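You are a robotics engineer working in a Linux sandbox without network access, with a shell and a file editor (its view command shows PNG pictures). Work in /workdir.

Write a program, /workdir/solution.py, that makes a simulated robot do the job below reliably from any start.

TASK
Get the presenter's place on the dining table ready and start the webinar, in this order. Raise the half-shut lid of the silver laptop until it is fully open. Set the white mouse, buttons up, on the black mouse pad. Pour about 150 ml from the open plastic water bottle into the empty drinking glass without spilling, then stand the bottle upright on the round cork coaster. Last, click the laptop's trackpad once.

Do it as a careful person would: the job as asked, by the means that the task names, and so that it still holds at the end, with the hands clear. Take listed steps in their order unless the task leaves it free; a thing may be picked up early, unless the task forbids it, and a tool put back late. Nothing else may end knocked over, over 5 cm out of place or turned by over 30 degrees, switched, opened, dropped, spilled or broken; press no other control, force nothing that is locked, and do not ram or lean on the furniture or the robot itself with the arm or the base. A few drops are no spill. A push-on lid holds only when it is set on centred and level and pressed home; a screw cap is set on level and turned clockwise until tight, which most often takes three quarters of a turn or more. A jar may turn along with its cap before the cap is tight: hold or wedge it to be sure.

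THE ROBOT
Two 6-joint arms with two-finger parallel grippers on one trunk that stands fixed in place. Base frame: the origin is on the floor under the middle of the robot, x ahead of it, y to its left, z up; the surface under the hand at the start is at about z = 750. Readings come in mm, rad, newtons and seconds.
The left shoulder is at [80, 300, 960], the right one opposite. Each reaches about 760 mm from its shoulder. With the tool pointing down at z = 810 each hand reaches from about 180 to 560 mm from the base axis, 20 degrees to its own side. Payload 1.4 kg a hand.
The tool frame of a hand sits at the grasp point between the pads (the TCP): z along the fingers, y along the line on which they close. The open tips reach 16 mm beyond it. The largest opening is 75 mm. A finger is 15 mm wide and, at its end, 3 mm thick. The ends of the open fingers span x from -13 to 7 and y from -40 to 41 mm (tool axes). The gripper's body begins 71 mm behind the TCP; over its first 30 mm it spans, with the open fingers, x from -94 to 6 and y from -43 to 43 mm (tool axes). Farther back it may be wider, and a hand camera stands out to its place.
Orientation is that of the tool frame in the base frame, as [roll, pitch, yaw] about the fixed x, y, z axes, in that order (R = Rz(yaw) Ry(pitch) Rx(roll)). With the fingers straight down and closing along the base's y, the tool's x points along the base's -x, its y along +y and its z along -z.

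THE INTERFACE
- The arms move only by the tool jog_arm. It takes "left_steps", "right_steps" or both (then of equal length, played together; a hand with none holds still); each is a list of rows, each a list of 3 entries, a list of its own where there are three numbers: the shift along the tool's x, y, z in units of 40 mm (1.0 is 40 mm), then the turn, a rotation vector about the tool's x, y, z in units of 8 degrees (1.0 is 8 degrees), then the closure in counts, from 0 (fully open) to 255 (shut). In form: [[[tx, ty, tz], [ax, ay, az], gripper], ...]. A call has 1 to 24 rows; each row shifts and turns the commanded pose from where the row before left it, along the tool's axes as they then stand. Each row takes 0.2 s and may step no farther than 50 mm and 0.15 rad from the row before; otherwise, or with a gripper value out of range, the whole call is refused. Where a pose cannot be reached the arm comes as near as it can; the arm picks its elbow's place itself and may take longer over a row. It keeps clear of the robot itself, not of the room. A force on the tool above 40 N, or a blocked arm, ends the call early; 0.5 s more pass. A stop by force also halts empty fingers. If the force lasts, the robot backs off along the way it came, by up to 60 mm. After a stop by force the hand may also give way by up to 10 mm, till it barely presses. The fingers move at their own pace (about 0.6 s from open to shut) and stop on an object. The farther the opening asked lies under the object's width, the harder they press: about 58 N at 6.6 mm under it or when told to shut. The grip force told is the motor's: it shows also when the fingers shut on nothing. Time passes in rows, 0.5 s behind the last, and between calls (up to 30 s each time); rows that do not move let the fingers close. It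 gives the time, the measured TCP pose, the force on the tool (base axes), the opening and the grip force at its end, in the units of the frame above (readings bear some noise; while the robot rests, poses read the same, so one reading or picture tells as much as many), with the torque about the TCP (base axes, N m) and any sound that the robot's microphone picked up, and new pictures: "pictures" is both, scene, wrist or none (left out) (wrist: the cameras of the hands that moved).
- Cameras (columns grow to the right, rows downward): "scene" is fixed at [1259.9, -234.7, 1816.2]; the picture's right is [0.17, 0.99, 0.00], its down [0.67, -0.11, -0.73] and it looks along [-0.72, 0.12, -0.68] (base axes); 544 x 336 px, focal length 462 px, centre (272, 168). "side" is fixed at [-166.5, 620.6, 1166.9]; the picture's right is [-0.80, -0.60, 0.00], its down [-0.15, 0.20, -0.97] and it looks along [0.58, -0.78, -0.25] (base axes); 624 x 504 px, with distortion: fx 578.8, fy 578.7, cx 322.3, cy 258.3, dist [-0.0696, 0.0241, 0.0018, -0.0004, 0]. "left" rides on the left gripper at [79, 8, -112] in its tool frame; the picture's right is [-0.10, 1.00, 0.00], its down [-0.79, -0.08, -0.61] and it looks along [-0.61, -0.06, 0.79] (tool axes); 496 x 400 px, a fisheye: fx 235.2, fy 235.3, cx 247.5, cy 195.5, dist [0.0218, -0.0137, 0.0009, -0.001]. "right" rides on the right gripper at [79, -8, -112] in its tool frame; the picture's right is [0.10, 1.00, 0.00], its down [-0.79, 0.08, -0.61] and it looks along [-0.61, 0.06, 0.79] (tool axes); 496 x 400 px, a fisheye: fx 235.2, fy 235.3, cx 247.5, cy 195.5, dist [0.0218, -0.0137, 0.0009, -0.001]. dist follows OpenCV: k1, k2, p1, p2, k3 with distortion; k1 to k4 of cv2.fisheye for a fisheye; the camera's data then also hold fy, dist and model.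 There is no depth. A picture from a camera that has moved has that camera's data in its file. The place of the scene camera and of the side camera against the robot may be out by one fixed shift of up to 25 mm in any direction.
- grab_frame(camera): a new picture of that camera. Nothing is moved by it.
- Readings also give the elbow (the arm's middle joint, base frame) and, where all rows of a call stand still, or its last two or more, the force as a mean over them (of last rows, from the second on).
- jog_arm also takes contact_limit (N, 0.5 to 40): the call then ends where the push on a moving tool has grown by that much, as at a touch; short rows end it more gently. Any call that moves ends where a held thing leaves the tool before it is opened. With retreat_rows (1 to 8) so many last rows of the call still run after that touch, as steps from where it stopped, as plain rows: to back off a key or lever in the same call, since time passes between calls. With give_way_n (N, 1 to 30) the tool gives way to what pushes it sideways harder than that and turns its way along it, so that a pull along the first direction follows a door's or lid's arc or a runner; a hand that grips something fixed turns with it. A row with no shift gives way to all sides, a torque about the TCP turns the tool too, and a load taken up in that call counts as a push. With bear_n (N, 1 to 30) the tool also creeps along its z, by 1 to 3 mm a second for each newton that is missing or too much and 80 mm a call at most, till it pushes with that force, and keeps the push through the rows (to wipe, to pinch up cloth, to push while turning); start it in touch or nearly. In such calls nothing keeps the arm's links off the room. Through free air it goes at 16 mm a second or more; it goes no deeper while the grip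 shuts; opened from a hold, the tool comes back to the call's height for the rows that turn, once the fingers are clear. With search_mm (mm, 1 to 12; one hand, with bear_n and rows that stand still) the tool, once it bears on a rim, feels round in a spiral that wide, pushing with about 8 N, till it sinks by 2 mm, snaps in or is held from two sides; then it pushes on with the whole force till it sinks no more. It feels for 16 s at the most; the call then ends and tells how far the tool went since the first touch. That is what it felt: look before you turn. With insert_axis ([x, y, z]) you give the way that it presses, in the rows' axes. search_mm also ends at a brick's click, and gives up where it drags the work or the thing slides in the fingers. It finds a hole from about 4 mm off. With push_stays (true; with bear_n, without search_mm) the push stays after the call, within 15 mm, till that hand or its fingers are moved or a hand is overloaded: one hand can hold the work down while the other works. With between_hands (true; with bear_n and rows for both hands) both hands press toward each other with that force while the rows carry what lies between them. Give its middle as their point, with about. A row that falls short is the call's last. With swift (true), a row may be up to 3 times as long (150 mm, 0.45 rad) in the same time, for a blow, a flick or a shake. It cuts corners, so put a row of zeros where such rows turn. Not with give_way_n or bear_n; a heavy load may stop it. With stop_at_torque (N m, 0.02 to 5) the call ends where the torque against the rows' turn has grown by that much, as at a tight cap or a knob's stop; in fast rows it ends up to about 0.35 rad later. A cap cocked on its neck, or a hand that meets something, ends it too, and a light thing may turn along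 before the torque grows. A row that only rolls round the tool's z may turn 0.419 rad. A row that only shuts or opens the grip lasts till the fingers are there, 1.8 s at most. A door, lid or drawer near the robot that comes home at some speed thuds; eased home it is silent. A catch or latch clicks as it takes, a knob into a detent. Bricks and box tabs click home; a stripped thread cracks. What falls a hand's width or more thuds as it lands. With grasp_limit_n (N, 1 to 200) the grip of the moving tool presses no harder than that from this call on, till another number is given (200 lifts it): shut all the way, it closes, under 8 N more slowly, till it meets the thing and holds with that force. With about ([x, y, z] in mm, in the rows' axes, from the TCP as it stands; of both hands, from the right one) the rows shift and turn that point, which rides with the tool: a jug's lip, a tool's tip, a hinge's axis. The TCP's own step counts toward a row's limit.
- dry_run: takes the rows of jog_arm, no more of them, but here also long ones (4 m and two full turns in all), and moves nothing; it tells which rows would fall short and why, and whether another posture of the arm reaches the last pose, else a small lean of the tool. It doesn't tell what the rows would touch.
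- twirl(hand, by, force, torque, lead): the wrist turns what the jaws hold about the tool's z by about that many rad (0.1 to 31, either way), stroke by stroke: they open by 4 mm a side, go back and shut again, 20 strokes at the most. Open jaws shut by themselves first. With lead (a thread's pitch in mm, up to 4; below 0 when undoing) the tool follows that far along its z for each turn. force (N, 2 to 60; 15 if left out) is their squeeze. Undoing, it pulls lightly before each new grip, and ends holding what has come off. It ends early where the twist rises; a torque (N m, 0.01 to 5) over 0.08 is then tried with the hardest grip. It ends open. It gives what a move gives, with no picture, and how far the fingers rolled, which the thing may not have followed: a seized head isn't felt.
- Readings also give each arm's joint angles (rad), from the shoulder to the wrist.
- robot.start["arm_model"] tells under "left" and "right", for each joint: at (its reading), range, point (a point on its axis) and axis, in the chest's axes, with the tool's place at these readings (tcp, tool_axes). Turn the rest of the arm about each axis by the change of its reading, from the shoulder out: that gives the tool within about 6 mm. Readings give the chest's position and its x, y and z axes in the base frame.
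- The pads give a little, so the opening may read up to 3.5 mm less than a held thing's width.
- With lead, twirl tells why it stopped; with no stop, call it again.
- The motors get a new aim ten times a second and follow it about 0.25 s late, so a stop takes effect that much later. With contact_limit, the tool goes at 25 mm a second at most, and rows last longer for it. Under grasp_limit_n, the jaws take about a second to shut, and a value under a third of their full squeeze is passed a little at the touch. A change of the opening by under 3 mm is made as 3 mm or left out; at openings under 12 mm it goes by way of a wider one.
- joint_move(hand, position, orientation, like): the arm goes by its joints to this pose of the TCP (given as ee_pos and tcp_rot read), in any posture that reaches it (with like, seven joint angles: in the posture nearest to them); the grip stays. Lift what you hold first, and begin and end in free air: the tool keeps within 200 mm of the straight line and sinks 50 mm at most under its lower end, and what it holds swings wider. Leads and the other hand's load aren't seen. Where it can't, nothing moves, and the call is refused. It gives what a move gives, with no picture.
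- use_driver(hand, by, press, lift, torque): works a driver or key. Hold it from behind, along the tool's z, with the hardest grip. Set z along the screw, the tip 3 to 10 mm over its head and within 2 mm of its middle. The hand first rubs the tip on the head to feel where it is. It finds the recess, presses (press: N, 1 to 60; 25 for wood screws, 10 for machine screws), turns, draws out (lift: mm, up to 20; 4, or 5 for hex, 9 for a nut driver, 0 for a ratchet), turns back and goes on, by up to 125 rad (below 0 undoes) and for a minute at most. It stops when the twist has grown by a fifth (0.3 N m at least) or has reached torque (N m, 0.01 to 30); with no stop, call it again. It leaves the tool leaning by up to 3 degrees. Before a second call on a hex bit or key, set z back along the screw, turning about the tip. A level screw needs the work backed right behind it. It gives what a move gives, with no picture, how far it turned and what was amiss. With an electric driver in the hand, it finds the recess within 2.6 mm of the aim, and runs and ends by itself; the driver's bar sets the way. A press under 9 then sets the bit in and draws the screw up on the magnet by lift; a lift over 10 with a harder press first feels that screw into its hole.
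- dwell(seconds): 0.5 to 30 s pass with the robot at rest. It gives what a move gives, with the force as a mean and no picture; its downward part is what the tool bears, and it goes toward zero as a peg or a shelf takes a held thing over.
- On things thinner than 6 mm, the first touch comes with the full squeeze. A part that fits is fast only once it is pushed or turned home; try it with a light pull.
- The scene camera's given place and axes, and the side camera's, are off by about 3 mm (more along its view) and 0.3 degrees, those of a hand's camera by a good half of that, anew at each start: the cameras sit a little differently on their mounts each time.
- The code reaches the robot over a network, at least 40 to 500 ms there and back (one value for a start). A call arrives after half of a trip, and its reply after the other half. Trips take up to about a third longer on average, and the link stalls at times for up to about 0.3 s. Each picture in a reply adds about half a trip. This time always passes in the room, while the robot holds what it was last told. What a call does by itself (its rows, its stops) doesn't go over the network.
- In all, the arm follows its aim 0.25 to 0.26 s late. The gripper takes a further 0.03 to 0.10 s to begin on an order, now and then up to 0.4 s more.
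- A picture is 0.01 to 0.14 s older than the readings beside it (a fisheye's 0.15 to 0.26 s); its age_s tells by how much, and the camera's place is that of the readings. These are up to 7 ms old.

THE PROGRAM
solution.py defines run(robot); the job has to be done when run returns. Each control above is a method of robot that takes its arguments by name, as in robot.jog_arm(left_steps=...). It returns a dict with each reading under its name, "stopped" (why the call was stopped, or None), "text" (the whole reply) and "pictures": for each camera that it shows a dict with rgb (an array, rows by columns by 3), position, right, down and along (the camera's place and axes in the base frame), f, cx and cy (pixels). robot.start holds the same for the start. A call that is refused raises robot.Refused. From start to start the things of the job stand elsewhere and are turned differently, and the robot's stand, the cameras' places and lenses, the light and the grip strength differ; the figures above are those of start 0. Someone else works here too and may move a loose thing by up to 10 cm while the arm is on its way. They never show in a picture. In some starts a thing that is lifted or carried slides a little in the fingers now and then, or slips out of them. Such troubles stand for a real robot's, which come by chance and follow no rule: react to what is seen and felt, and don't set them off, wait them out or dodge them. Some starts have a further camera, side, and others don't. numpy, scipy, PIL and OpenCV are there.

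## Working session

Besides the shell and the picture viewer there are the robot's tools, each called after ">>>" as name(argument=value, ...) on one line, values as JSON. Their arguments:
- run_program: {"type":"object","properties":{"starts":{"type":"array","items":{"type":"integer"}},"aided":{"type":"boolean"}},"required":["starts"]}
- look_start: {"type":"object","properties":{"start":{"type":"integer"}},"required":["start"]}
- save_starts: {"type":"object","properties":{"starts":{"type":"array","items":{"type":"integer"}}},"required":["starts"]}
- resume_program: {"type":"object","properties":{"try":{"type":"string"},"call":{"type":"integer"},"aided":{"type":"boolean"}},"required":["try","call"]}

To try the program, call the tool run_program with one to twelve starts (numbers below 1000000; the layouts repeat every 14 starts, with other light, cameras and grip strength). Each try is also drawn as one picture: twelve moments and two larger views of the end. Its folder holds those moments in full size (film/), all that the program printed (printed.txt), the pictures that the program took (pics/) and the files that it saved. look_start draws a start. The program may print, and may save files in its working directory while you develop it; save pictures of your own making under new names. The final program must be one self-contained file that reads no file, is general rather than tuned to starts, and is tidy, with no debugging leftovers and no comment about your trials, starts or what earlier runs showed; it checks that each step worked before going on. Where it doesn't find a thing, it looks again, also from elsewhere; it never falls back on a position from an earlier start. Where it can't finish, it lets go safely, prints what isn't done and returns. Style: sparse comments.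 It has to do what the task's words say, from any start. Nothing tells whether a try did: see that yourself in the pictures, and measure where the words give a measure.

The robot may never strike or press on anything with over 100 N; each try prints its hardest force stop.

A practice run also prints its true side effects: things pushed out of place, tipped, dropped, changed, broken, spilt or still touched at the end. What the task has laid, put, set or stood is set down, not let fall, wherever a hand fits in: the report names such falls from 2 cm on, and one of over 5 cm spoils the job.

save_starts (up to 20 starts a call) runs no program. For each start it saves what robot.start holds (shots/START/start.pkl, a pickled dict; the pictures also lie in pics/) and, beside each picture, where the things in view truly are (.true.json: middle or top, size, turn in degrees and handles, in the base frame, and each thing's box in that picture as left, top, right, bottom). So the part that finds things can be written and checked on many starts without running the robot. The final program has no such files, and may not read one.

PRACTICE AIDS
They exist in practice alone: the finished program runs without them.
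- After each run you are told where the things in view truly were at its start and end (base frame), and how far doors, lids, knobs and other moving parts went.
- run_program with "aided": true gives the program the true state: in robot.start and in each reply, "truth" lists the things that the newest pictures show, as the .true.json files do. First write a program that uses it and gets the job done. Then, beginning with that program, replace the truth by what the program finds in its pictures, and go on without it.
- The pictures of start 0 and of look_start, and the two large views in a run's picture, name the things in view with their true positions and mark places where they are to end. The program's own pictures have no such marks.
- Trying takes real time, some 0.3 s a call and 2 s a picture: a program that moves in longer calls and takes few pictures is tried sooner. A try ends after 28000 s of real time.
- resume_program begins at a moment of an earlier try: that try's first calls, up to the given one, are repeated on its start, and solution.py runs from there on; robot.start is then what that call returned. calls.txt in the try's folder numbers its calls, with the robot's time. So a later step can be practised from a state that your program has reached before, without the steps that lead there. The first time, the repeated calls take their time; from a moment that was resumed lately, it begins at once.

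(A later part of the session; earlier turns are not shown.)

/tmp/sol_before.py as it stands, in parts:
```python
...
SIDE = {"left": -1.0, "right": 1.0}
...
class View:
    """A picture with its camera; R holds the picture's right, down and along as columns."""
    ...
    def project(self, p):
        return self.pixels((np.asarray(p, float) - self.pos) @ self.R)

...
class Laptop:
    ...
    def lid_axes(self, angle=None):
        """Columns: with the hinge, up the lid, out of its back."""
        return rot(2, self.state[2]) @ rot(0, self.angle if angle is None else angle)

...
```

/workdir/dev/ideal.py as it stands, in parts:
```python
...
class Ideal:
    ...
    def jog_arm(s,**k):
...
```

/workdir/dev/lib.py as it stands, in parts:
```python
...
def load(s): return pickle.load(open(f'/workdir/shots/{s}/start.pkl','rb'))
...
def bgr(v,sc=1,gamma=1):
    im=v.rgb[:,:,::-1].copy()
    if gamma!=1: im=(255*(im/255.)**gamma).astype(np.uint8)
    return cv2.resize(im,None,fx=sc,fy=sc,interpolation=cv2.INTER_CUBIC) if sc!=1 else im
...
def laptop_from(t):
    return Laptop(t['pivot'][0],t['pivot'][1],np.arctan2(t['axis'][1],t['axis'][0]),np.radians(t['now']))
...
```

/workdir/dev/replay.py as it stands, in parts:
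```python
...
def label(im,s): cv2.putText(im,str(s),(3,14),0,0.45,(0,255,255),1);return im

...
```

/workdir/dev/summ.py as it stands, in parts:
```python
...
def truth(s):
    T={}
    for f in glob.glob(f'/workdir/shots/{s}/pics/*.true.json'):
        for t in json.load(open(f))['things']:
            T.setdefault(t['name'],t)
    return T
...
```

View /workdir/view/a.png

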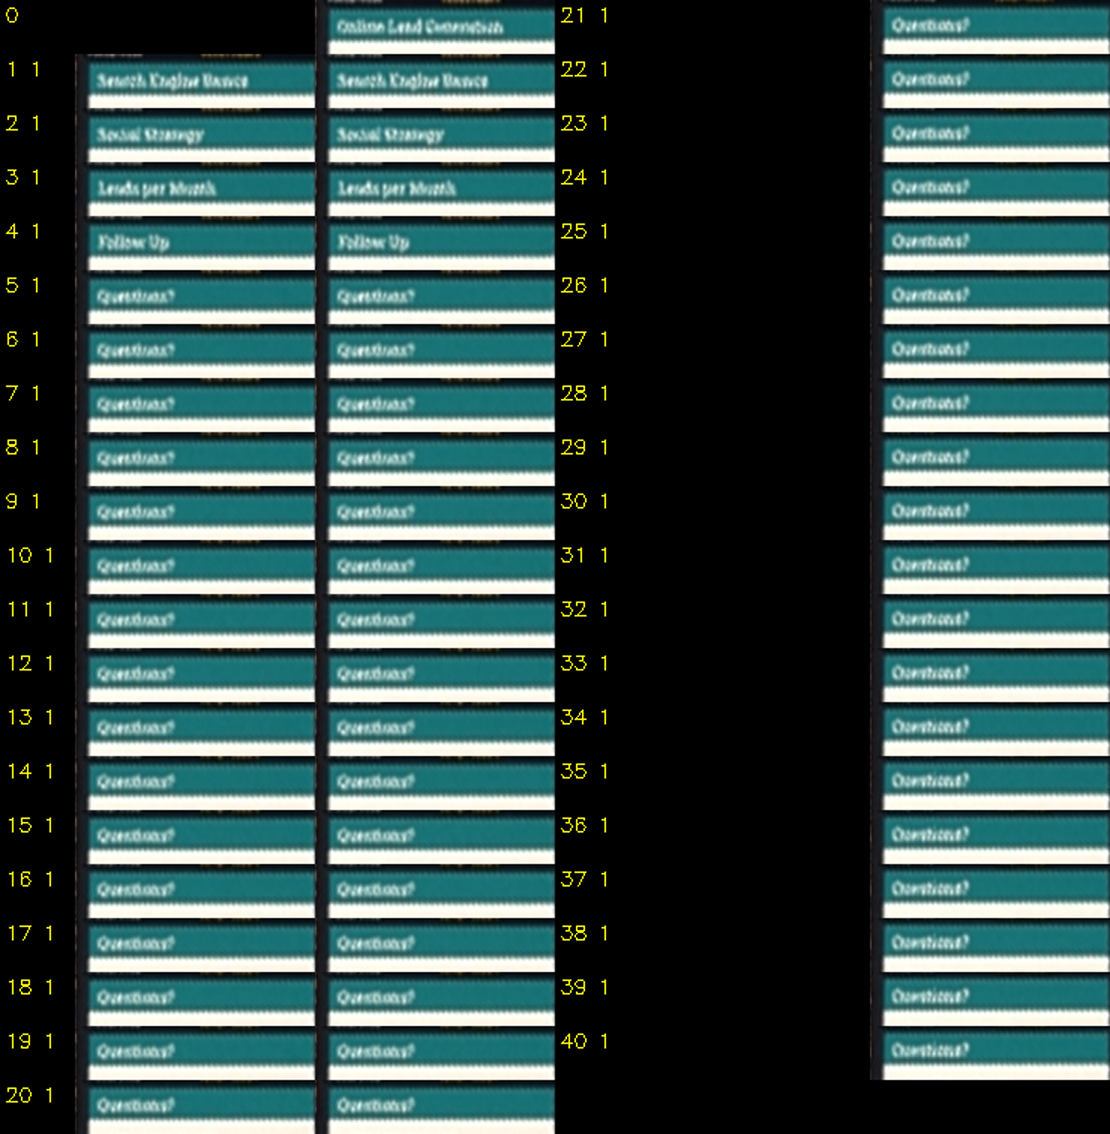

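```bash
cd /workdir; export OMP_NUM_THREADS=1 OPENBLAS_NUM_THREADS=1; cat dev/verify.py; cat dev/logwrap.py; cat > dev/t122.py <<'E'
exec(open('/workdir/dev/replay.py').read())
log=pickle.load(open('/workdir/runs/028_start121/log.pkl','rb'))
for n,(name,k,r) in enumerate(log):
    if r.get('heard') or n>len(log)-16: print(n,name,[x for x in k],r.get('time_s'),r.get('heard'),r.get('stopped'),list(r.get('pictures',{})), [np.round(r[h+'_ee_pos']) for h in SIDE if h+'_ee_pos' in r], r.get('left_contact_force'), r.get('right_contact_force'))
E
python3 dev/t122.py; cat runs/028_start121/printed.txt; ls runs/028_start121
```

```text
# per run: the glass in the last gauge picture (red ring: 150 ml), the glass in a later picture, the screen at the end
exec(open('/workdir/dev/gauge.py').read().split("if __name__")[0])
ims=[];L150=np.interp(150,millilitres(LEVELS),LEVELS)
for run in sorted(os.path.basename(p) for a in sys.argv[1:] for p in glob.glob('runs/'+a)):
    P=pours(run) if os.path.exists(f'runs/{run}/notes.pkl') else []
    tiles=[]
    if P:
        V,glass=P[-1];a=strip(V,glass,[L150]*len(V),[len(V)-1],0.8)[0];a[:18]=0;tiles.append(label(a,run[9:]))
    else: tiles.append(label(np.zeros((207,120,3),np.uint8),run[9:]))
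    f=cv2.imread(sorted(glob.glob(f'runs/{run}/film/*.png'))[-1]);log=pickle.load(open(f'runs/{run}/log.pkl','rb'))
    v=View(log[0][2]['pictures']['scene']);v.rgb=cv2.resize(f,(v.w,v.h))[:,:,::-1]
    L=laptop_from(truth(int(run.split('start')[1])%14)['laptop lid']);h=tiles[0].shape[0]
    a,b=np.meshgrid(np.linspace(-1,1,130)*185,np.linspace(250,0,h//2));ax=L.lid_axes(np.radians(107))
    uv=v.project(L.hinge-a[...,None]*ax[:,0]+b[...,None]*ax[:,1]).astype(np.float32)
    top=cv2.remap(bgr(v),uv,None,cv2.INTER_CUBIC)
    low=cv2.resize(upright(v,glass+[0,0,55],(160,130),1),(130,h-h//2)) if P else np.zeros((h-h//2,130,3),np.uint8)
    ims.append(np.hstack(tiles+[np.vstack([top,low])]))
while len(ims)%min(len(ims),6): ims.append(0*ims[0])
n=min(len(ims),6);cv2.imwrite('view/a.png',np.vstack([np.hstack(ims[k:k+n]) for k in range(0,len(ims),n)]))


import pickle as _pickle, traceback as _tb, time as _time
np.set_printoptions(precision=1,suppress=True,linewidth=200)
_NAMES={'glass':'drinking glass','bottle':'water bottle','coaster':'cork coaster','pad':'mouse pad','mouse':'computer mouse','laptop':'laptop lid'}
class _Log:
    def __init__(self, robot):
        self._r=robot; self.start=robot.start; self.Refused=robot.Refused; self.notes=[]; self.T={}; self.trace=[]
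        self.log=[('start',None,self.start)]
    def __getattr__(self,name):
        f=getattr(self._r,name)
        def call(**k):
            r=f(**k); self.log.append((name,k,r))
            self.T.update({t['name']:t for t in r.get('truth') or []})
            if r.get('heard'): self.say('HEARD',r['heard'])
            if r.get('stopped'): self.say('STOP',r['stopped'][:100])
            return r
        return call
    def say(self,*a): self.trace.append(f'{len(self.log)-1} '+' '.join(str(x) for x in a))
    def errs(self,at):
        out=[]
        for n,s in at.items():
            t=self.T.get(_NAMES[n])
            if t is None: out.append(f'{n[:3]} {s[:2].round()}');continue
            d=s[:2]-np.array(t['pivot' if n=='laptop' else 'centre'][:2])
            out.append(f'{n[:3]} {d[0]:.0f},{d[1]:.0f}'+(f' {np.degrees(s[3]):.1f}/{t["now"]}' if n=='laptop' else ''))
        return '; '.join(out)
_L=None
def _wrap(cls,name,show):
    f=getattr(cls,name)
    def g(self,*a,**k):
        t0=_time.process_time()
        try: r=f(self,*a,**k)
        except Exception as e:
            _L.say(name,'!!',type(e).__name__,str(e)[:80],show(self,a,None) if name=='check' else '');raise
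        _L.say(name,show(self,a,r),f'[{_time.process_time()-t0:.0f}s]');return r
    setattr(cls,name,g)
_fmt=lambda x:str([np.round(y,2).tolist() if not isinstance(y,str) else y for y in x if not (isinstance(y,np.ndarray) and y.ndim>1)])
_wrap(Watch,'check',lambda s,a,r:f'{a} '+_L.errs(s.at))
_wrap(Watch,'survey',lambda s,a,r:f'{s.lost} '+_L.errs(s.at))
_wrap(Watch,'seek',lambda s,a,r:f'{a} '+_L.errs(s.at))
_wrap(Job,'choose',lambda s,a,r:a[0].__name__+_fmt(r))
_wrap(Job,'plan_bottle',lambda s,a,r:_fmt(r))
_wrap(Job,'reach',lambda s,a,r:f'{a[:2]} err {s.rig.pose(a[0])[0]-a[2]()[0][-1]}')
_wrap(Job,'take',lambda s,a,r:f'{a[:2]} gap {s.width} weigh {s.rig.weigh(a[0]):.2f} z {s.rig.pose(a[0])[0][2]:.0f} {_L.T.get(_NAMES[a[1]],{}).get("foot_top_z")}')
_wrap(Job,'carry',lambda s,a,r:f'err {s.rig.pose(s.hand)[0]-a[0]}')
_wrap(Job,'set_down',lambda s,a,r:f'{a[0]}')
def _grip(s,a,r):
    p,R=s.rig.pose(s.hand);foot,axis=bottle_grip(*s.grip);t=_L.T.get('water bottle')
    return f'{np.degrees(s.grip[0]):.1f} {np.array(s.grip[1:])} tilt {np.degrees(np.arccos((R@axis)[2])):.1f} load {s.rig.load[s.hand]:.2f}'+(f' true {t["tilt"]} err {p+R@(foot+106.5*axis)-t["centre"]}' if t else '')
_wrap(Job,'sight_grip',_grip)
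_wrap(Job,'plan_pour',lambda s,a,r:f'{np.degrees(r[:2])} cost {r[2][0][0]:.1f} eye {(lambda p,R:p+R@CAMERA_AT)(*fk(other_hand(s.hand),r[2][0][1]))-s.at["glass"]}')
def _gauge(s,a,r):
    v=a[0];_L.notes.append(('gauge',len(_L.log)-1,v.pos,v.R,s.glass,s.before.pos,s.before.R))
    return f'{r} wet {s.wet} t {_L.log[-2][2].get("time_s")} tilt {_L.T.get("water bottle",{}).get("tilt")}'
_wrap(Gauge,'update',_gauge)
for _n in ('open_lid','move_mouse','pour','stand_bottle','click','put_aside'): _wrap(Job,_n,lambda s,a,r:f'END t={s.rig.read["time_s"]}')
def _try(f):
    def g(self):
        try: f(self)
        except (Trouble,Again): raise
        except Exception: print(_tb.format_exc()[-1200:]);raise
    return g
Job.work,Job.finish=_try(Job.work),_try(Job.finish)
_run=run
def run(robot):
    global _L
    L=_L=_Log(robot)
    try: _run(L)
    except Exception: print(_tb.format_exc()[-900:])
    finally:
        _pickle.dump(L.log,open('log.pkl','wb')); _pickle.dump(L.notes,open('notes.pkl','wb')); open('trace.txt','w').write('\n'.join(L.trace)+'\n')
291 grab_frame ['camera'] None None None ['left'] [] None None
292 grab_frame ['camera'] None None None ['side'] [] None None
293 jog_arm ['left_steps'] 387.6 None None [] [array([758., 192., 856.]), array([ 259., -322., 1060.])] [-3.5, 0.0, 0.3] [-1.3, 1.2, -1.4]
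294 jog_arm ['left_steps'] 388.7 None None [] [array([758., 191., 854.]), array([ 259., -322., 1060.])] [-6.3, 0.9, 1.6] [-0.3, 0.3, -1.0]
295 jog_arm ['left_steps'] 389.9 None None [] [array([758., 191., 855.]), array([ 259., -322., 1060.])] [-5.3, 1.5, 1.4] [-0.9, 0.2, -2.2]
296 jog_arm ['left_steps'] 391.1 None None [] [array([758., 191., 855.]), array([ 259., -322., 1060.])] [-4.9, 0.8, 0.8] [0.0, 0.8, -2.4]
297 jog_arm ['left_steps'] 392.7 None None [] [array([753., 191., 838.]), array([ 259., -322., 1060.])] [-7.5, 2.5, 1.3] [0.5, 1.6, -2.1]
298 jog_arm ['left_steps'] 393.9 None None [] [array([752., 192., 836.]), array([ 259., -322., 1060.])] [0.5, 0.5, 0.7] [-0.2, 0.5, -1.0]
299 jog_arm ['left_steps'] 395.1 None None [] [array([751., 192., 833.]), array([ 259., -322., 1060.])] [1.8, -0.5, 1.0] [0.0, 1.1, -1.8]
300 jog_arm ['left_steps'] 398.1 click None [] [array([733., 192., 792.]), array([ 259., -322., 1060.])] [-0.8, 0.5, 7.4] [0.1, 0.7, -1.4]
301 jog_arm ['left_steps'] 399.9 None None [] [array([739., 193., 805.]), array([ 259., -322., 1060.])] [4.5, -2.5, -3.5] [-0.9, 0.6, -1.9]
302 jog_arm ['left_steps'] 402.4 None None [] [array([763., 190., 873.]), array([ 259., -322., 1060.])] [-5.1, 2.0, -0.1] [-0.6, 1.0, -2.6]
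303 jog_arm ['left_steps'] 404.2 None None [] [array([764., 190., 875.]), array([ 259., -322., 1060.])] [-0.1, 1.0, -2.8] [-0.9, 0.9, -1.3]
304 jog_arm ['left_steps'] 408.8 None None [] [array([ 262.,  324., 1071.]), array([ 259., -322., 1061.])] [0.6, -0.7, 1.8] [-0.9, 1.2, -0.9]
305 jog_arm ['right_steps'] 410.1 None None [] [array([ 262.,  324., 1071.]), array([ 259., -322., 1061.])] [0.5, -1.1, 1.6] [-0.2, 1.1, -1.4]
All done, with about 151 ml in the glass.
calls.txt
film
film.png
log.pkl
notes.pkl
pics
printed.txt
solution.py
trace.txt
```

```bash
cd /workdir; export OMP_NUM_THREADS=1 OPENBLAS_NUM_THREADS=1; cat > dev/t123.py <<'E'
exec(open('/workdir/dev/replay.py').read())
run='028_start121'
log=pickle.load(open(f'/workdir/runs/{run}/log.pkl','rb'))
L=laptop_from(truth(int(run.split('start')[1])%14)['laptop lid']);ax=L.lid_axes(np.radians(107))
a,b=np.meshgrid(np.linspace(1,-1,200)*185,np.linspace(250,0,130));ims=[]
for n,(name,k,r) in enumerate(log):
    if 'scene' in r.get('pictures',{}):
        v=View(r['pictures']['scene']);uv=v.project(L.hinge+a[...,None]*ax[:,0]+b[...,None]*ax[:,1]).astype(np.float32)
        ims.append(label(cv2.remap(bgr(v),uv,None,cv2.INTER_CUBIC),n))
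for f in sorted(glob.glob(f'runs/{run}/film/*.png'))[-3:]:
    v.rgb=cv2.resize(cv2.imread(f),(v.w,v.h))[:,:,::-1];ims.append(label(cv2.remap(bgr(v),uv,None,cv2.INTER_CUBIC),os.path.basename(f)))
ims=ims[-18:]
while len(ims)%6: ims.append(0*ims[0])
cv2.imwrite('view/a.png',np.vstack([np.hstack(ims[k:k+6]) for k in range(0,len(ims),6)]))
print(log[300][2]['text']);print(log[301][2]['text']); print(log[300][1]); print(log[301][1])
E
python3 dev/t123.py; tail -25 runs/028_start121/trace.txt; ls runs/028_start121/film; cat exp/e12.py | tail -40
```

```text
time_s: 398.1
left_ee_pos: [732.7, 191.8, 791.5]
left_tcp_rot: [2.16, 0.428, 1.691]
left_contact_force: [-0.8, 0.5, 7.4]
left_wrist_torque: [0.03, 0.1, -0.01]
left_finger_gap: 0.0
left_grasp_force: 0.1
left_joint angles: [0.232, 1.204, 0.0, 1.117, -0.218, 1.641, -1.028]
left_elbow: [318.9, 238.8, 1055.0]
right_ee_pos: [259.1, -321.8, 1060.1]
right_tcp_rot: [-3.138, 0.487, 2.997]
right_contact_force: [0.1, 0.7, -1.4]
right_wrist_torque: [0.0, -0.04, 0.0]
right_finger_gap: 74.8
right_grasp_force: 0.1
right_joint angles: [-0.098, -0.492, 0.0, 1.894, 1.253, 1.597, 0.044]
right_elbow: [-44.1, -290.2, 1193.0]
left joints allow a turn about the tool's z of: [1.047, -3.142]
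chest position: [-0.2, -0.1, 960.0]
chest axes: [[1.0, 0.0, 0.0003], [0.0, 1.0, 0.0001], [-0.0003, -0.0001, 1.0]]
heard: click
time_s: 399.9
left_ee_pos: [739.2, 193.3, 804.9]
left_tcp_rot: [2.108, 0.436, 1.673]
left_contact_force: [4.5, -2.5, -3.5]
left_wrist_torque: [0.01, -0.02, 0.05]
left_finger_gap: 0.0
left_grasp_force: 0.1
left_joint angles: [0.229, 1.194, 0.0, 1.122, -0.262, 1.646, -1.033]
left_elbow: [319.0, 240.0, 1056.8]
right_ee_pos: [259.1, -321.8, 1060.2]
right_tcp_rot: [-3.138, 0.487, 2.997]
right_contact_force: [-0.9, 0.6, -1.9]
right_wrist_torque: [-0.01, -0.03, -0.01]
right_finger_gap: 74.8
right_grasp_force: 0.0
right_joint angles: [-0.098, -0.492, 0.0, 1.894, 1.253, 1.597, 0.044]
right_elbow: [-44.1, -290.2, 1193.0]
left joints allow a turn about the tool's z of: [0.873, -3.142]
chest position: [-0.0, -0.1, 960.0]
chest axes: [[1.0, 0.0, 0.0], [0.0, 1.0, 0.0], [0.0, 0.0, 1.0]]
{'left_steps': [[[0.06585881936659835, -0.14821998363233593, -0.004892481363196621], [0.11351735788213037, 0.04740617898129403, -0.021924362763619008], 255], [[0.08416921976258188, -0.1573192261004541, 0.012101739681633385], [0.11603012269881506, 0.0568099273180978, -0.0035672117598151646], 255], [[0.07224657200042028, -0.13457170476979277, 0.011173715007368162], [0.09940321312344551, 0.048876616836784, -0.0032052774223206328], 255], [[0.06027478193054907, -0.11194237923186023, 0.009899444854971948], [0.08279947757235559, 0.040858970058847525, -0.002775245419746035], 255], [[0.04826379157359625, -0.08941712095790857, 0.008327176388457909], [0.0662154245421636, 0.032771170287333395, -0.002288418024501359], 255], [[0.04830303419391764, -0.08930335100879486, 0.008572337907780827], [0.066193751255555, 0.03284578806376754, -0.0023490500021108216], 255], [[0.04834155307163436, -0.08918780570390661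, 0.008816822704831967], [0.0661719024980468, 0.03292034270333416, -0.002409703371423359], 255], [[0.04837934403772094, -0.08907049081680045, 0.009060617977492186], [0.06614987765874301, 0.03299483333761245, -0.0024703779867265756], 255], [[0.2240648386323673, -0.41077454575305783, 0.03627922457535898], [0.3053470084541351, 0.15341969452644624, -0.012196406956824784], 255], [[0.37506310487923344, -0.6798351398197789, 0.059535947120523215], [0.5078042709639007, 0.2592259245165416, -0.023192979130869745], 255], [[0.30131031579206297, -0.5377777124124964, 0.06264413778000341], [0.40520728457126515, 0.21051659161087843, -0.021164609341869752], 255]]}
{'left_steps': [[[-0.30047466630253017, 0.532235540297761, -0.10177114975701104], [-0.40520728457126515, -0.21051659161087843, 0.021164609341869752], 255], [[-0.37398349237905826, 0.6722160143274462, -0.12105641860162833], [-0.5078042709639007, -0.2592259245165416, 0.023192979130869745], 255], [[-0.22374665564588442, 0.4083714691422637, -0.058541769392805185], [-0.3053470084541351, -0.15341969452644624, 0.012196406956824784], 255], [[-0.32529377714044905, 0.60045889033557, -0.08376420734019033], [-0.4469273443127752, -0.2212818229425349, 0.015478463793770393], 255], [[-0.08413876957453816, 0.15705520895143227, -0.015315918363400391], [-0.11603012269881506, -0.0568099273180978, 0.0035672117598151646], 255]]}
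230 update 50.0 wet True t 304.1 tilt None [0s]
232 update 53.0 wet True t 305.6 tilt None [0s]
234 update 56.5 wet True t 307.3 tilt None [0s]
236 update 59.0 wet True t 308.9 tilt None [0s]
238 update 60.5 wet True t 310.6 tilt None [0s]
240 update 60.0 wet True t 312.1 tilt None [0s]
242 update 60.5 wet True t 313.7 tilt None [0s]
244 update 61.5 wet True t 315.3 tilt None [0s]
246 update 62.0 wet True t 318.2 tilt None [0s]
248 pour END t=325.1 [15s]
254 check ('coaster',) lap [656.  42.]; gla [ 402. -101.]; coa [ 550. -289.]; pad [422. 200.]; mou [413. 179.] [1s]
255 sight_grip 18.3 [105.2  12.9] tilt 1.5 load 0.42 [0s]
256 carry err [ 2.6 -0.1 13.2] [0s]
260 check () lap [656.  42.]; gla [ 402. -101.]; coa [ 550. -289.]; pad [422. 200.]; mou [413. 179.] [1s]
260 sight_grip 19.2 [108.8  12.3] tilt 3.6 load 0.42 [1s]
267 set_down [ 549.6 -289.5  756. ] [0s]
271 check ('bottle',) lap [656.  42.]; gla [ 402. -101.]; coa [ 550. -289.]; pad [422. 200.]; mou [413. 179.]; bot [ 548. -288.] [1s]
271 stand_bottle END t=353.3 [4s]
278 check ('laptop',) lap [656.  42.]; gla [ 402. -101.]; coa [ 550. -289.]; pad [422. 200.]; mou [413. 179.]; bot [ 548. -288.] [1s]
278 choose rank_presses['left', [748.78, 203.51, 766.0]] [0s]
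284 check ('laptop',) lap [658.  43.]; gla [ 402. -101.]; coa [ 550. -289.]; pad [422. 200.]; mou [413. 179.]; bot [ 548. -288.] [1s]
292 check ('laptop',) lap [656.  43.]; gla [ 402. -101.]; coa [ 550. -289.]; pad [422. 200.]; mou [413. 179.]; bot [ 548. -288.] [1s]
299 reach ('left', 'laptop') err [ 0.4  0.4 -0.9] [2s]
300 HEARD click
302 click END t=402.4 [4s]
00_0s.png
01_44s.png
02_80s.png
03_102s.png
04_125s.png
05_148s.png
06_190s.png
07_217s.png
08_273s.png
09_354s.png
10_376s.png
11_410s.png

def run(robot):
    job=Job(robot);job.watch.survey();job.open_lid();job.take_stock();g=job.rig;W=job.world;rng=np.random.default_rng(1)
    job.watch.check('laptop');job.keep_near(*W.laptop.front_corners())
    h,spot,best=job.choose(rank_presses);yaw=np.arctan2(*(spot-arm_base(h))[1::-1]);sign=np.sign(ik(h,spot,best)[0][5])
    job.reach(h,"laptop",lambda:press_poses(h,spot,best,[90,60,35]),0,1)
    def rows_for(s,ax,mm,kg):
        trim=g.trim(h,g.joints(h))
        return [fk(h,g.command(h,q)+trim) for q in ik(h,*press_poses(h,s,ax,mm,kg))[0]]
    mm=[14,8,4,0,-4,-8,-12,-16,-20,-24,-30];o=[]
    for m,row in zip(mm,rows_for(spot,best,mm,0)):
        a=g.aim[h];g.jog(h,[(a[0]+(row[0]-a[0])*f,a[1]@expm(f*logm(a[1].T@row[1]))) for f in (.5,1)],1)
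        p,R=g.pose(h);tip=min((p+R@[x,y,15.5])[2] for x in(-5,7) for y in(-3,3))
        o.append(f"{m}:{tip-766:.1f}/{robot.T['trackpad'].get('now')}{'c'*(g.read.get('heard') or '').count('click')}")
    print(*o)
    V={'cur':([28,21,14,7,0,-7,-7,-7,-7],[0]*6+[.15,.45,.7]),
       'slow':([28,21,15,10,6,2,-2,-6,-6,-6,-6],[0]*8+[.15,.4,.6]),
       'hard':([28,21,14,7,0,-7,-7,-7],[0]*6+[.3,.6])}
    out={}
    for i in range(96):
        v=list(V)[i%3];dz=rng.uniform(-6,6);s=spot+rng.uniform(-1,1,3)*[8,8,0]+dz*UP
        ax=rot(2,rng.uniform(-.1,.1))@best
        P,R=press_poses(h,s,ax,[60,35])
        g.glide(h,[g.joints(h),ik(h,P[0],R[0])[0]],100);g.settle(h,P[0],R[0],2,1)
        g.glide(h,straight(h,g.pose(h),(P[1],R[1]))[0],40,keep_trim=True);g.settle(h,P[1],R[1],tries=3)
        rows=rows_for(s,ax,*V[v]);st=g.jog(h,rows);n=(g.read.get('heard') or '').count('click')
        if not st: g.jog(h,rows[-2:-5:-1]+rows[1::-1])
        o=f"{n}{'s' if st else ''}{'+' if g.read.get('heard') and not st else ''}"
        out.setdefault(v,[]).append('.' if o=='1' else f'{o}({dz:.0f})')
    for k,v in out.items(): print(k,''.join(v))
    job.back_off(h,*(x[0] for x in press_poses(h,spot,best,[90])))
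```

View /workdir/view/a.png

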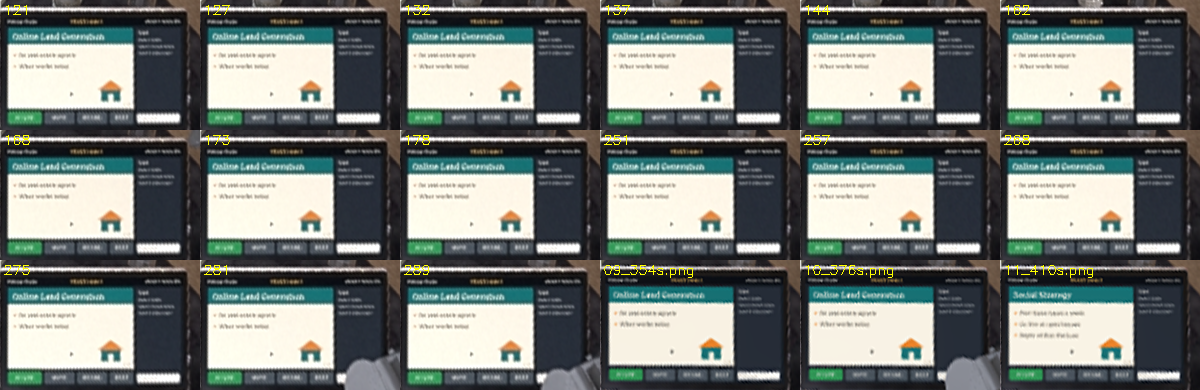

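```bash
cd /workdir; export OMP_NUM_THREADS=1 OPENBLAS_NUM_THREADS=1; cat > dev/t124.py <<'E'
exec(open('/workdir/dev/replay.py').read())
log=pickle.load(open('/workdir/runs/029_start121/log.pkl','rb'))
seen=None
for n,(name,k,r) in enumerate(log):
    for t in r.get('truth') or []:
        if t['name']=='trackpad' and (seen is None or n>len(log)-6): print(n,t);seen=1
print(len(log), [t['name'] for t in log[0][2].get('truth',[])])
import collections
for f in sorted(glob.glob('runs/*/log.pkl')):
    pass
E
python3 dev/t124.py; python3 - <<'E'
import json,glob
f=sorted(glob.glob('/workdir/shots/9/pics/*scene*.true.json'))[0]
d=json.load(open(f))
for t in (d if isinstance(d,list) else d.get('things',d)): print(t)
E
grep -h "HEARD" runs/*/trace.txt | cut -d' ' -f2- | sort | uniq -c; sed -n 296,306p runs/028_start121/calls.txt; cat src/rig.py
```

```text
0 {'name': 'trackpad', 'centre': [751.0, 209.0, 765.0], 'handles': [[751.0, 209.0, 766.0]], 'moves': 'slides', 'axis': [0.0, 0.0, -1.0], 'now': -0.0, 'shut_open': [0.0, 1.0]}
458 {'name': 'trackpad', 'centre': [751.0, 207.0, 766.0], 'handles': [[751.0, 207.0, 767.0]], 'moves': 'slides', 'axis': [0.0, 0.0, -1.0], 'now': -0.0, 'shut_open': [0.0, 1.0]}
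459 {'name': 'trackpad', 'centre': [751.0, 207.0, 765.0], 'handles': [[751.0, 207.0, 766.0]], 'moves': 'slides', 'axis': [0.0, 0.0, -1.0], 'now': 1.0, 'shut_open': [0.0, 1.0]}
460 {'name': 'trackpad', 'centre': [751.0, 207.0, 766.0], 'handles': [[751.0, 207.0, 767.0]], 'moves': 'slides', 'axis': [0.0, 0.0, -1.0], 'now': -0.0, 'shut_open': [0.0, 1.0]}
461 {'name': 'trackpad', 'centre': [751.0, 207.0, 766.0], 'handles': [[751.0, 207.0, 767.0]], 'moves': 'slides', 'axis': [0.0, 0.0, -1.0], 'now': -0.0, 'shut_open': [0.0, 1.0]}
462 {'name': 'trackpad', 'centre': [751.0, 207.0, 766.0], 'handles': [[751.0, 207.0, 767.0]], 'moves': 'slides', 'axis': [0.0, 0.0, -1.0], 'now': -0.0, 'shut_open': [0.0, 1.0]}
463 ['laptop lid', 'computer mouse', 'mouse pad', 'water bottle', 'drinking glass', 'cork coaster', 'trackpad', 'right arrow key', 'down arrow key', 'lid', 'right mouse button', 'left mouse button', 'laptop', 'slide clicker', 'clicker back button', 'space key']
{'name': 'laptop lid', 'centre': [696.0, 111.0, 847.0], 'handles': [[740.0, 189.0, 935.0]], 'moves': 'turns', 'axis': [0.87, -0.49, 0.0], 'pivot': [660.0, 46.0, 763.0], 'now': 44.8, 'shut_open': [0.0, 105.0], 'box': [285, 184, 376, 315]}
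{'name': 'computer mouse', 'centre': [427.0, -6.0, 764.0], 'size': [58.0, 102.0, 27.0], 'yaw': -104.0, 'tilt': 0, 'foot_top_z': [750.0, 777.0], 'box': [248, 201, 267, 226]}
{'name': 'mouse pad', 'centre': [424.0, 202.0, 762.0], 'size': [209.0, 247.0, 24.0], 'yaw': 0.0, 'tilt': 0, 'foot_top_z': [750.0, 774.0], 'box': [282, 184, 353, 222]}
{'name': 'water bottle', 'centre': [599.0, -141.0, 856.0], 'size': [64.0, 64.0, 213.0], 'yaw': -99.0, 'tilt': 0, 'foot_top_z': [750.0, 963.0], 'box': [206, 201, 234, 273]}
{'name': 'drinking glass', 'centre': [402.0, -96.0, 805.0], 'size': [72.0, 70.0, 110.0], 'yaw': 88.0, 'tilt': 0, 'foot_top_z': [750.0, 860.0], 'box': [212, 179, 237, 221]}
{'name': 'cork coaster', 'centre': [550.0, -287.0, 753.0], 'size': [100.0, 100.0, 6.0], 'yaw': 76.0, 'tilt': 0, 'foot_top_z': [750.0, 756.0], 'box': [146, 248, 184, 277]}
{'name': 'trackpad', 'centre': [751.0, 209.0, 765.0], 'handles': [[751.0, 209.0, 766.0]], 'moves': 'slides', 'axis': [0.0, 0.0, -1.0], 'now': -0.0, 'shut_open': [0.0, 1.0], 'box': [352, 262, 387, 301]}
{'name': 'right arrow key', 'centre': [606.0, 215.0, 764.0], 'handles': [[606.0, 215.0, 766.0]], 'moves': 'slides', 'axis': [0.0, 0.0, -1.0], 'now': -0.0, 'shut_open': [0.0, 2.0]}
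{'name': 'right shift key', 'centre': [607.0, 192.0, 764.0], 'handles': [[607.0, 192.0, 766.0]], 'moves': 'slides', 'axis': [0.0, 0.0, -1.0], 'now': -0.0, 'shut_open': [0.0, 2.0]}
{'name': 'down arrow key', 'centre': [623.0, 205.0, 764.0], 'handles': [[623.0, 205.0, 766.0]], 'moves': 'slides', 'axis': [0.0, 0.0, -1.0], 'now': -0.0, 'shut_open': [0.0, 2.0]}
{'name': 'up arrow key', 'centre': [639.0, 196.0, 764.0], 'handles': [[639.0, 196.0, 766.0]], 'moves': 'slides', 'axis': [0.0, 0.0, -1.0], 'now': -0.0, 'shut_open': [0.0, 2.0]}
{'name': 'slash key', 'centre': [634.0, 177.0, 764.0], 'handles': [[634.0, 177.0, 766.0]], 'moves': 'slides', 'axis': [0.0, 0.0, -1.0], 'now': -0.0, 'shut_open': [0.0, 2.0]}
{'name': 'lid', 'centre': [650.0, -400.0, 756.0], 'size': [32.0, 32.0, 13.0], 'yaw': 0.0, 'tilt': 0, 'foot_top_z': [750.0, 763.0], 'box': [114, 293, 128, 307]}
{'name': 'right mouse button', 'centre': [448.0, -27.0, 767.0], 'handles': [[448.0, -24.0, 772.0]], 'moves': 'slides', 'axis': [0.0, 0.0, -1.0], 'now': -0.0, 'shut_open': [0.0, 1.0], 'box': [248, 211, 257, 225]}
{'name': 'left arrow key', 'centre': [656.0, 187.0, 764.0], 'handles': [[656.0, 187.0, 766.0]], 'moves': 'slides', 'axis': [0.0, 0.0, -1.0], 'now': -0.0, 'shut_open': [0.0, 2.0]}
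{'name': 'left mouse button', 'centre': [456.0, 3.0, 767.0], 'handles': [[454.0, 0.0, 772.0]], 'moves': 'slides', 'axis': [0.0, 0.0, -1.0], 'now': -0.0, 'shut_open': [0.0, 1.0], 'box': [257, 211, 267, 225]}
    268 HEARD click
      3 HEARD click, click
296 391.1 s jog_arm
297 392.7 s jog_arm
298 393.9 s jog_arm
299 395.1 s jog_arm
300 398.1 s jog_arm
301 399.9 s jog_arm
302 402.4 s jog_arm
303 404.2 s jog_arm
304 408.8 s jog_arm
305 410.1 s jog_arm
STILL = [0.0, 0.0, 0.0]
SERVO_STIFFNESS = np.array([80.0, 80, 80, 10, 10, 10])


class Trouble(Exception):
    """A step that could not be done."""


    """Something moved or slipped, so the step has to be planned anew."""


class Rig:
    """Moves the arms in true coordinates, making up for their errors."""

    def __init__(self, robot):
        self.robot, self.read = robot, robot.start
        self.cal = Calibration({hand: self.motors(hand) for hand in SIDE})
        self.aim = {hand: self.told(hand) for hand in SIDE}
        self.grip = dict.fromkeys(SIDE, 0)
        self.load = dict.fromkeys(SIDE, 0.0)
        self.adrift = set(SIDE)
        self.slack = {name: np.zeros(6) for name in self.read["pictures"]}

    def told(self, hand):
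        return np.array(self.read[hand + "_ee_pos"]), Rotation.from_euler("xyz", self.read[hand + "_tcp_rot"]).as_matrix()

    def motors(self, hand):
        return from_reading(hand, self.read[hand + "_joint angles"])

    def pose(self, hand):
        p0, R0 = fk(hand, self.motors(hand))
        p, R = self.cal.arm[hand].pose(self.motors(hand), self.load[hand], self.slack[hand])
        return p + self.told(hand)[0] - p0, R

    def joints(self, hand):
        return ik(hand, *self.pose(hand))[0]

    def gap(self, hand):
        return self.read[hand + "_finger_gap"]

    def wrap(self, name, pic):
        if name in SIDE:
            return View(pic, name, self.motors(name), self.load[name], self.gap(name))
        return View(pic)

    def snap(self, name):
        view = self.wrap(name, self.robot.grab_frame(camera=name)["pictures"][name])
        view.slack = self.slack[name]
        self.cal.place(view)
        return view

    def look(self, name):
        """A new picture; that of a hand also tells where the hand truly is."""
        view = self.snap(name)
        if view.hand:
            view.slack = np.zeros(6)
            self.cal.register(view)
            self.slack[name] = view.slack
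        return view

    def jog(self, hand, poses, rest=0, **options):
        """Sends the motors' poses as rows; gives why the call stopped, or None."""
        self.anchor(hand)
        rows, (p0, R0) = [], self.aim[hand]
        for p, R in poses:
            rows.append([(R0.T @ (p - p0) / 40).tolist(), (logm(R0.T @ R) / np.radians(8)).tolist(), self.grip[hand]])
            p0, R0 = p, R
        rows += [[STILL, STILL, self.grip[hand]]] * rest
        try:
            self.read = self.robot.jog_arm(**{hand + "_steps": rows}, **options)
            stopped = "the arm fell short" if "out of reach" in self.read["text"] else self.read["stopped"]
        except self.robot.Refused as reason:
            stopped = str(reason)
        self.aim[hand] = p0, R0
        if stopped:
            self.aim[hand] = fk(hand, self.command(hand, self.joints(hand)))
            self.adrift.add(hand)
        return stopped

    def anchor(self, hand):
        """After a stop the robot's own aim is unknown; a joint move on the spot sets it anew."""
        if hand in self.adrift:
            p, R = self.aim[hand]
            with contextlib.suppress(self.robot.Refused):
                self.read = self.robot.joint_move(hand=hand, position=p.tolist(), like=to_reading(hand, self.motors(hand)),
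                                                  orientation=Rotation.from_matrix(R).as_euler("xyz").tolist())
                self.adrift.discard(hand)

    def command(self, hand, q):
        arm = self.cal.arm[hand]
        p, R = fk(hand, q)
        q = ik(hand, p - arm.shift(), R)[0]
        return np.clip(q - arm.bend(q, self.load[hand]) - self.slack[hand] - self.load[hand] * droop(hand, q), Q_LO, Q_HI)

    def trim(self, hand, q):
        return ik(hand, *self.aim[hand])[0] - self.command(hand, q)

    def lag(self, hand):
        return ik(hand, *self.told(hand))[0] - ik(hand, *self.aim[hand])[0]

    def weigh(self, hand):
        """The load in kg, by how far the soft joints hang below their aim."""
        by_kg = droop(hand, self.motors(hand))
        return by_kg @ self.lag(hand) / (by_kg @ by_kg)

    def glide(self, hand, path, speed=170.0, turn=0.55, ease=False, keep_trim=False, rest=1):
        """Follows a path of true joint angles at so many mm and rad a second."""
        path = densify(path)
        P, R = fk(hand, path)
        took = np.maximum(np.linalg.norm(np.diff(P, axis=0), axis=1) / speed, np.abs(np.diff(path, axis=0)).max(1) / (1.3 * turn))
        took = np.maximum(took, np.linalg.norm(logm(np.swapaxes(R[:-1], 1, 2) @ R[1:]), axis=1) / turn)
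        clock = np.r_[0, np.cumsum(took + 1e-9)]
        trim = self.trim(hand, path[0])
        rows = max(int(np.ceil(clock[-1] / 0.2 * (1.5 if ease else 1))), 2 if ease else 1, int(np.abs(trim).max() / 0.02) + 1)
        calls = int(np.ceil(rows / (24 - rest)))
        for k in range(calls):
            s = np.linspace(0, 1, int(np.ceil(rows / calls)) + 1)[1:]
            s = (k + (s * s * (3 - 2 * s) if ease else s)) / calls
            Q = np.stack([np.interp(s * clock[-1], clock, c) for c in path.T], -1)
            Q = [self.command(hand, q) + trim * (1 if keep_trim else 1 - t) for q, t in zip(Q, s)]
            stopped = self.jog(hand, zip(*fk(hand, np.clip(Q, Q_LO, Q_HI))), rest if k == calls - 1 else 0)
            if stopped:
                break
        return stopped

    def settle(self, hand, p, R, tolerance=1.2, tries=4):
        """Nudges the aim till the tool truly is at the pose; friction holds the joints back."""
        goal = ik(hand, p, R)[0]
        for _ in range(tries):
            here, axes = self.pose(hand)
            if np.linalg.norm(here - p) + 60 * np.linalg.norm(logm(axes.T @ R)) < tolerance + 0.5:
                break
            q = ik(hand, *self.aim[hand])[0] + 0.85 * np.clip(goal - self.joints(hand), -0.03, 0.03)
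            if self.jog(hand, [fk(hand, np.clip(q, Q_LO, Q_HI))], 1):
                break
        return np.linalg.norm(self.pose(hand)[0] - p)

    def fingers(self, hand, opening, **options):
        self.grip[hand] = int(np.clip(255 * (1 - opening / 75), 0, 255))
        self.jog(hand, [], 3, **options)
        return self.gap(hand)


def droop(hand, q):
    return (gravity_torque(hand, q, 1.0) - gravity_torque(hand, q, 0.0)) / SERVO_STIFFNESS


def densify(path, step=0.03):
    path = np.asarray(path, float)
    parts = [np.linspace(a, b, int(np.abs(b - a).max() / step) + 2)[1:] for a, b in zip(path[:-1], path[1:])]
    return np.concatenate([path[:1]] + parts)


def straight(hand, start, end, step=10.0):
    """Joint angles along a straight move between two poses, and their least distance to a limit."""
    turn = logm(start[1].T @ end[1])
    s = np.linspace(0, 1, int(max(np.linalg.norm(end[0] - start[0]), 150 * np.linalg.norm(turn)) / step) + 2)[:, None]
    q, margin = ik(hand, start[0] + s * (end[0] - start[0]), start[1] @ expm(s * turn))
    return q, margin.min()
```

```bash
cd /workdir; export OMP_NUM_THREADS=1 OPENBLAS_NUM_THREADS=1; cat > dev/mk14.py <<'E'
import pickle,sys
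log=pickle.load(open('/workdir/runs/028_start121/log.pkl','rb'))
A,B=log[300][1]['left_steps'],log[301][1]['left_steps']
src=f'''
import numpy as np, cv2
A={A}
B={B}
def run(robot):
    ims=[]
    def shot():
        im=robot.grab_frame(camera='scene')['pictures']['scene']['rgb'][:,:,::-1];ims.append(cv2.resize(im[130:270,250:400],None,fx=2,fy=2,interpolation=cv2.INTER_CUBIC))
    def go(rows):
        r=robot.jog_arm(left_steps=rows);print(r['time_s'],r['left_ee_pos'],r.get('heard'),r['left_contact_force'],[t.get('now') for t in r.get('truth') or [] if t['name']=='trackpad'])
    go(A);shot();go(B);shot()
    cv2.imwrite('titles.png',np.hstack(ims))
'''
open('/workdir/solution.py','w').write(src)
E
python3 dev/mk14.py; head -c 300 solution.py
```

```text
import numpy as np, cv2
A=[[[0.06585881936659835, -0.14821998363233593, -0.004892481363196621], [0.11351735788213037, 0.04740617898129403, -0.021924362763619008], 255], [[0.08416921976258188, -0.1573192261004541, 0.012101739681633385], [0.11603012269881506, 0.0568099273180978, -0.003567211759815164
```

>>> resume_program(try="028_start121", call=299, aided=true)

```text
start 121: the program ran to its end; ended at 401 s after 4 calls; force stops 0; side effects: none; picture: runs/030_start121/film.png
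truly, at the start (base frame, mm): laptop lid middle [696.0, 111.0, 847.0], turned to 44.8 degrees (shut 0.0, open 105.0); computer mouse middle [427.0, -6.0, 764.0], turned -104.0 degrees; mouse pad middle [424.0, 202.0, 762.0], turned 0.0 degrees; water bottle middle [599.0, -141.0, 856.0], turned -99.0 degrees; drinking glass middle [402.0, -96.0, 805.0], turned 88.0 degrees; cork coaster middle [550.0, -287.0, 753.0], turned 76.0 degrees; trackpad middle [751.0, 209.0, 765.0], slid to -0.0 (shut 0.0, open 1.0); right arrow key middle [606.0, 215.0, 764.0], slid to -0.0 (shut 0.0, open 2.0); down arrow key middle [623.0, 205.0, 764.0], slid to -0.0 (shut 0.0, open 2.0); lid middle [650.0, -400.0, 756.0], turned 0.0 degrees; right mouse button middle [448.0, -27.0, 767.0], slid to -0.0 (shut 0.0, open 1.0); left mouse button middle [456.0, 3.0, 767.0], slid to -0.0 (shut 0.0, open 1.0); laptop middle [717.0, 149.0, 758.0], turned 151.0 degrees; slide clicker middle [650.0, -550.0, 759.0], turned 0.0 degrees; clicker back button middle [656.0, -550.0, 768.0], slid to -0.0 (shut 0.0, open 2.0); space key middle [732.0, 144.0, 764.0], slid to -0.0 (shut 0.0, open 2.0)
truly, at the end (base frame, mm): laptop lid middle [638.0, 9.0, 869.0], turned to 107.9 degrees (shut 0.0, open 105.0); computer mouse middle [416.0, 181.0, 768.0], turned -88.0 degrees; mouse pad middle [424.0, 202.0, 762.0], turned 0.0 degrees; water bottle middle [549.0, -288.0, 862.0], turned -114.0 degrees; drinking glass middle [402.0, -96.0, 805.0], turned 88.0 degrees; cork coaster middle [550.0, -287.0, 753.0], turned 76.0 degrees; trackpad middle [751.0, 207.0, 766.0], slid to -0.0 (shut 0.0, open 1.0); space key middle [731.0, 142.0, 765.0], slid to -0.0 (shut 0.0, open 2.0); laptop middle [717.0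, 146.0, 759.0], turned 150.0 degrees; B key middle [717.0, 128.0, 765.0], slid to -0.0 (shut 0.0, open 2.0); V key middle [734.0, 118.0, 766.0], slid to -0.0 (shut 0.0, open 2.0); C key middle [751.0, 109.0, 766.0], slid to -0.0 (shut 0.0, open 2.0); G key middle [716.0, 106.0, 765.0], slid to -0.0 (shut 0.0, open 2.0); F key middle [733.0, 97.0, 766.0], slid to -0.0 (shut 0.0, open 2.0); X key middle [767.0, 99.0, 766.0], slid to -0.0 (shut 0.0, open 2.0); alt key middle [791.0, 108.0, 766.0], slid to -0.0 (shut 0.0, open 2.0)
truly, parts that move: laptop lid turns from 0 (shut) to 105 (open) degrees: 44.8 at the start, 44.8 to 107.9 on the way, 107.9 at the end; trackpad slides from 0 (shut) to 1 (open) mm: -0 at the start, -0 to 1 on the way, -0 at the end; right arrow key slides from 0 (shut) to 2 (open) mm: -0 at the start, -0 to -0 on the way, -0 at the end; down arrow key slides from 0 (shut) to 2 (open) mm: -0 at the start, -0 to -0 on the way, -0 at the end; right mouse button slides from 0 (shut) to 1 (open) mm: -0 at the start, -0 to -0 on the way, -0 at the end; left mouse button slides from 0 (shut) to 1 (open) mm: -0 at the start, -0 to -0 on the way, -0 at the end; clicker back button slides from 0 (shut) to 2 (open) mm: -0 at the start, -0 to -0 on the way, -0 at the end; space key slides from 0 (shut) to 2 (open) mm: -0 at the start, -0 to -0 on the way, -0 at the end
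398.1 [732.6, 191.9, 791.7] click [-0.4, 0.8, 7.3] [1.0]
400.2 [738.6, 193.4, 804.1] None [5.9, -1.6, -1.9] [-0.0]
```

View /workdir/runs/030_start121/titles.png

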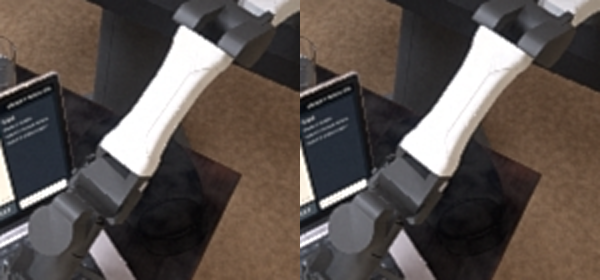

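```bash
cd /workdir; export OMP_NUM_THREADS=1 OPENBLAS_NUM_THREADS=1; ls runs/030_start121/pics | tail; python3 - <<'E'
import cv2,glob,numpy as np
F=sorted(glob.glob('/workdir/runs/030_start121/pics/*scene*.png'))[-3:]
print(F)
cv2.imwrite('/workdir/view/a.png',np.hstack([cv2.resize(cv2.imread(f)[160:270,170:320],None,fx=3,fy=3,interpolation=cv2.INTER_CUBIC) for f in F]))
E
```

```text
337_scene.json
337_scene.png
339_scene.json
339_scene.png
['/workdir/runs/030_start121/pics/337_scene.png', '/workdir/runs/030_start121/pics/339_scene.png']
```

View /workdir/view/a.png

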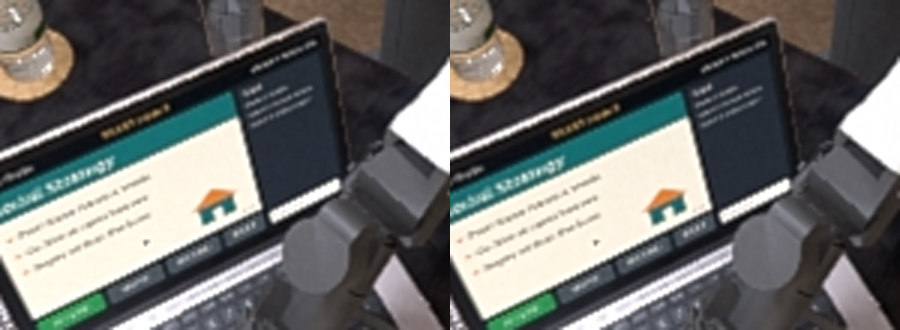

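```bash
cd /workdir; export OMP_NUM_THREADS=1 OPENBLAS_NUM_THREADS=1; cat > dev/mk14.py <<'E'
import pickle,sys
log=pickle.load(open('/workdir/runs/028_start121/log.pkl','rb'))
A,B=log[300][1]['left_steps'],log[301][1]['left_steps']
src=f'''
import numpy as np, cv2
A={A}
B={B}
Z=[[[0,0,0],[0,0,0],255]]
def run(robot):
    ims=[]
    def shot():
        im=robot.grab_frame(camera='scene')['pictures']['scene']['rgb'][:,:,::-1];ims.append(cv2.resize(im[190:250,155:235],None,fx=2,fy=2,interpolation=cv2.INTER_CUBIC))
    def go(rows):
        r=robot.jog_arm(left_steps=rows);print(r['time_s'],r['left_ee_pos'],r.get('heard'),r['left_contact_force'],[t.get('now') for t in r.get('truth') or [] if t['name']=='trackpad'])
    {sys.argv[1]}
    cv2.imwrite('/titles.png'[1:],np.hstack(ims))
'''
open('/workdir/solution.py','w').write(src)
E
python3 dev/mk14.py "go(A[:8]);shot();go(A[8:9]);shot();go(A[9:]);shot();go(B);shot()"
```

```text
(no output)
```

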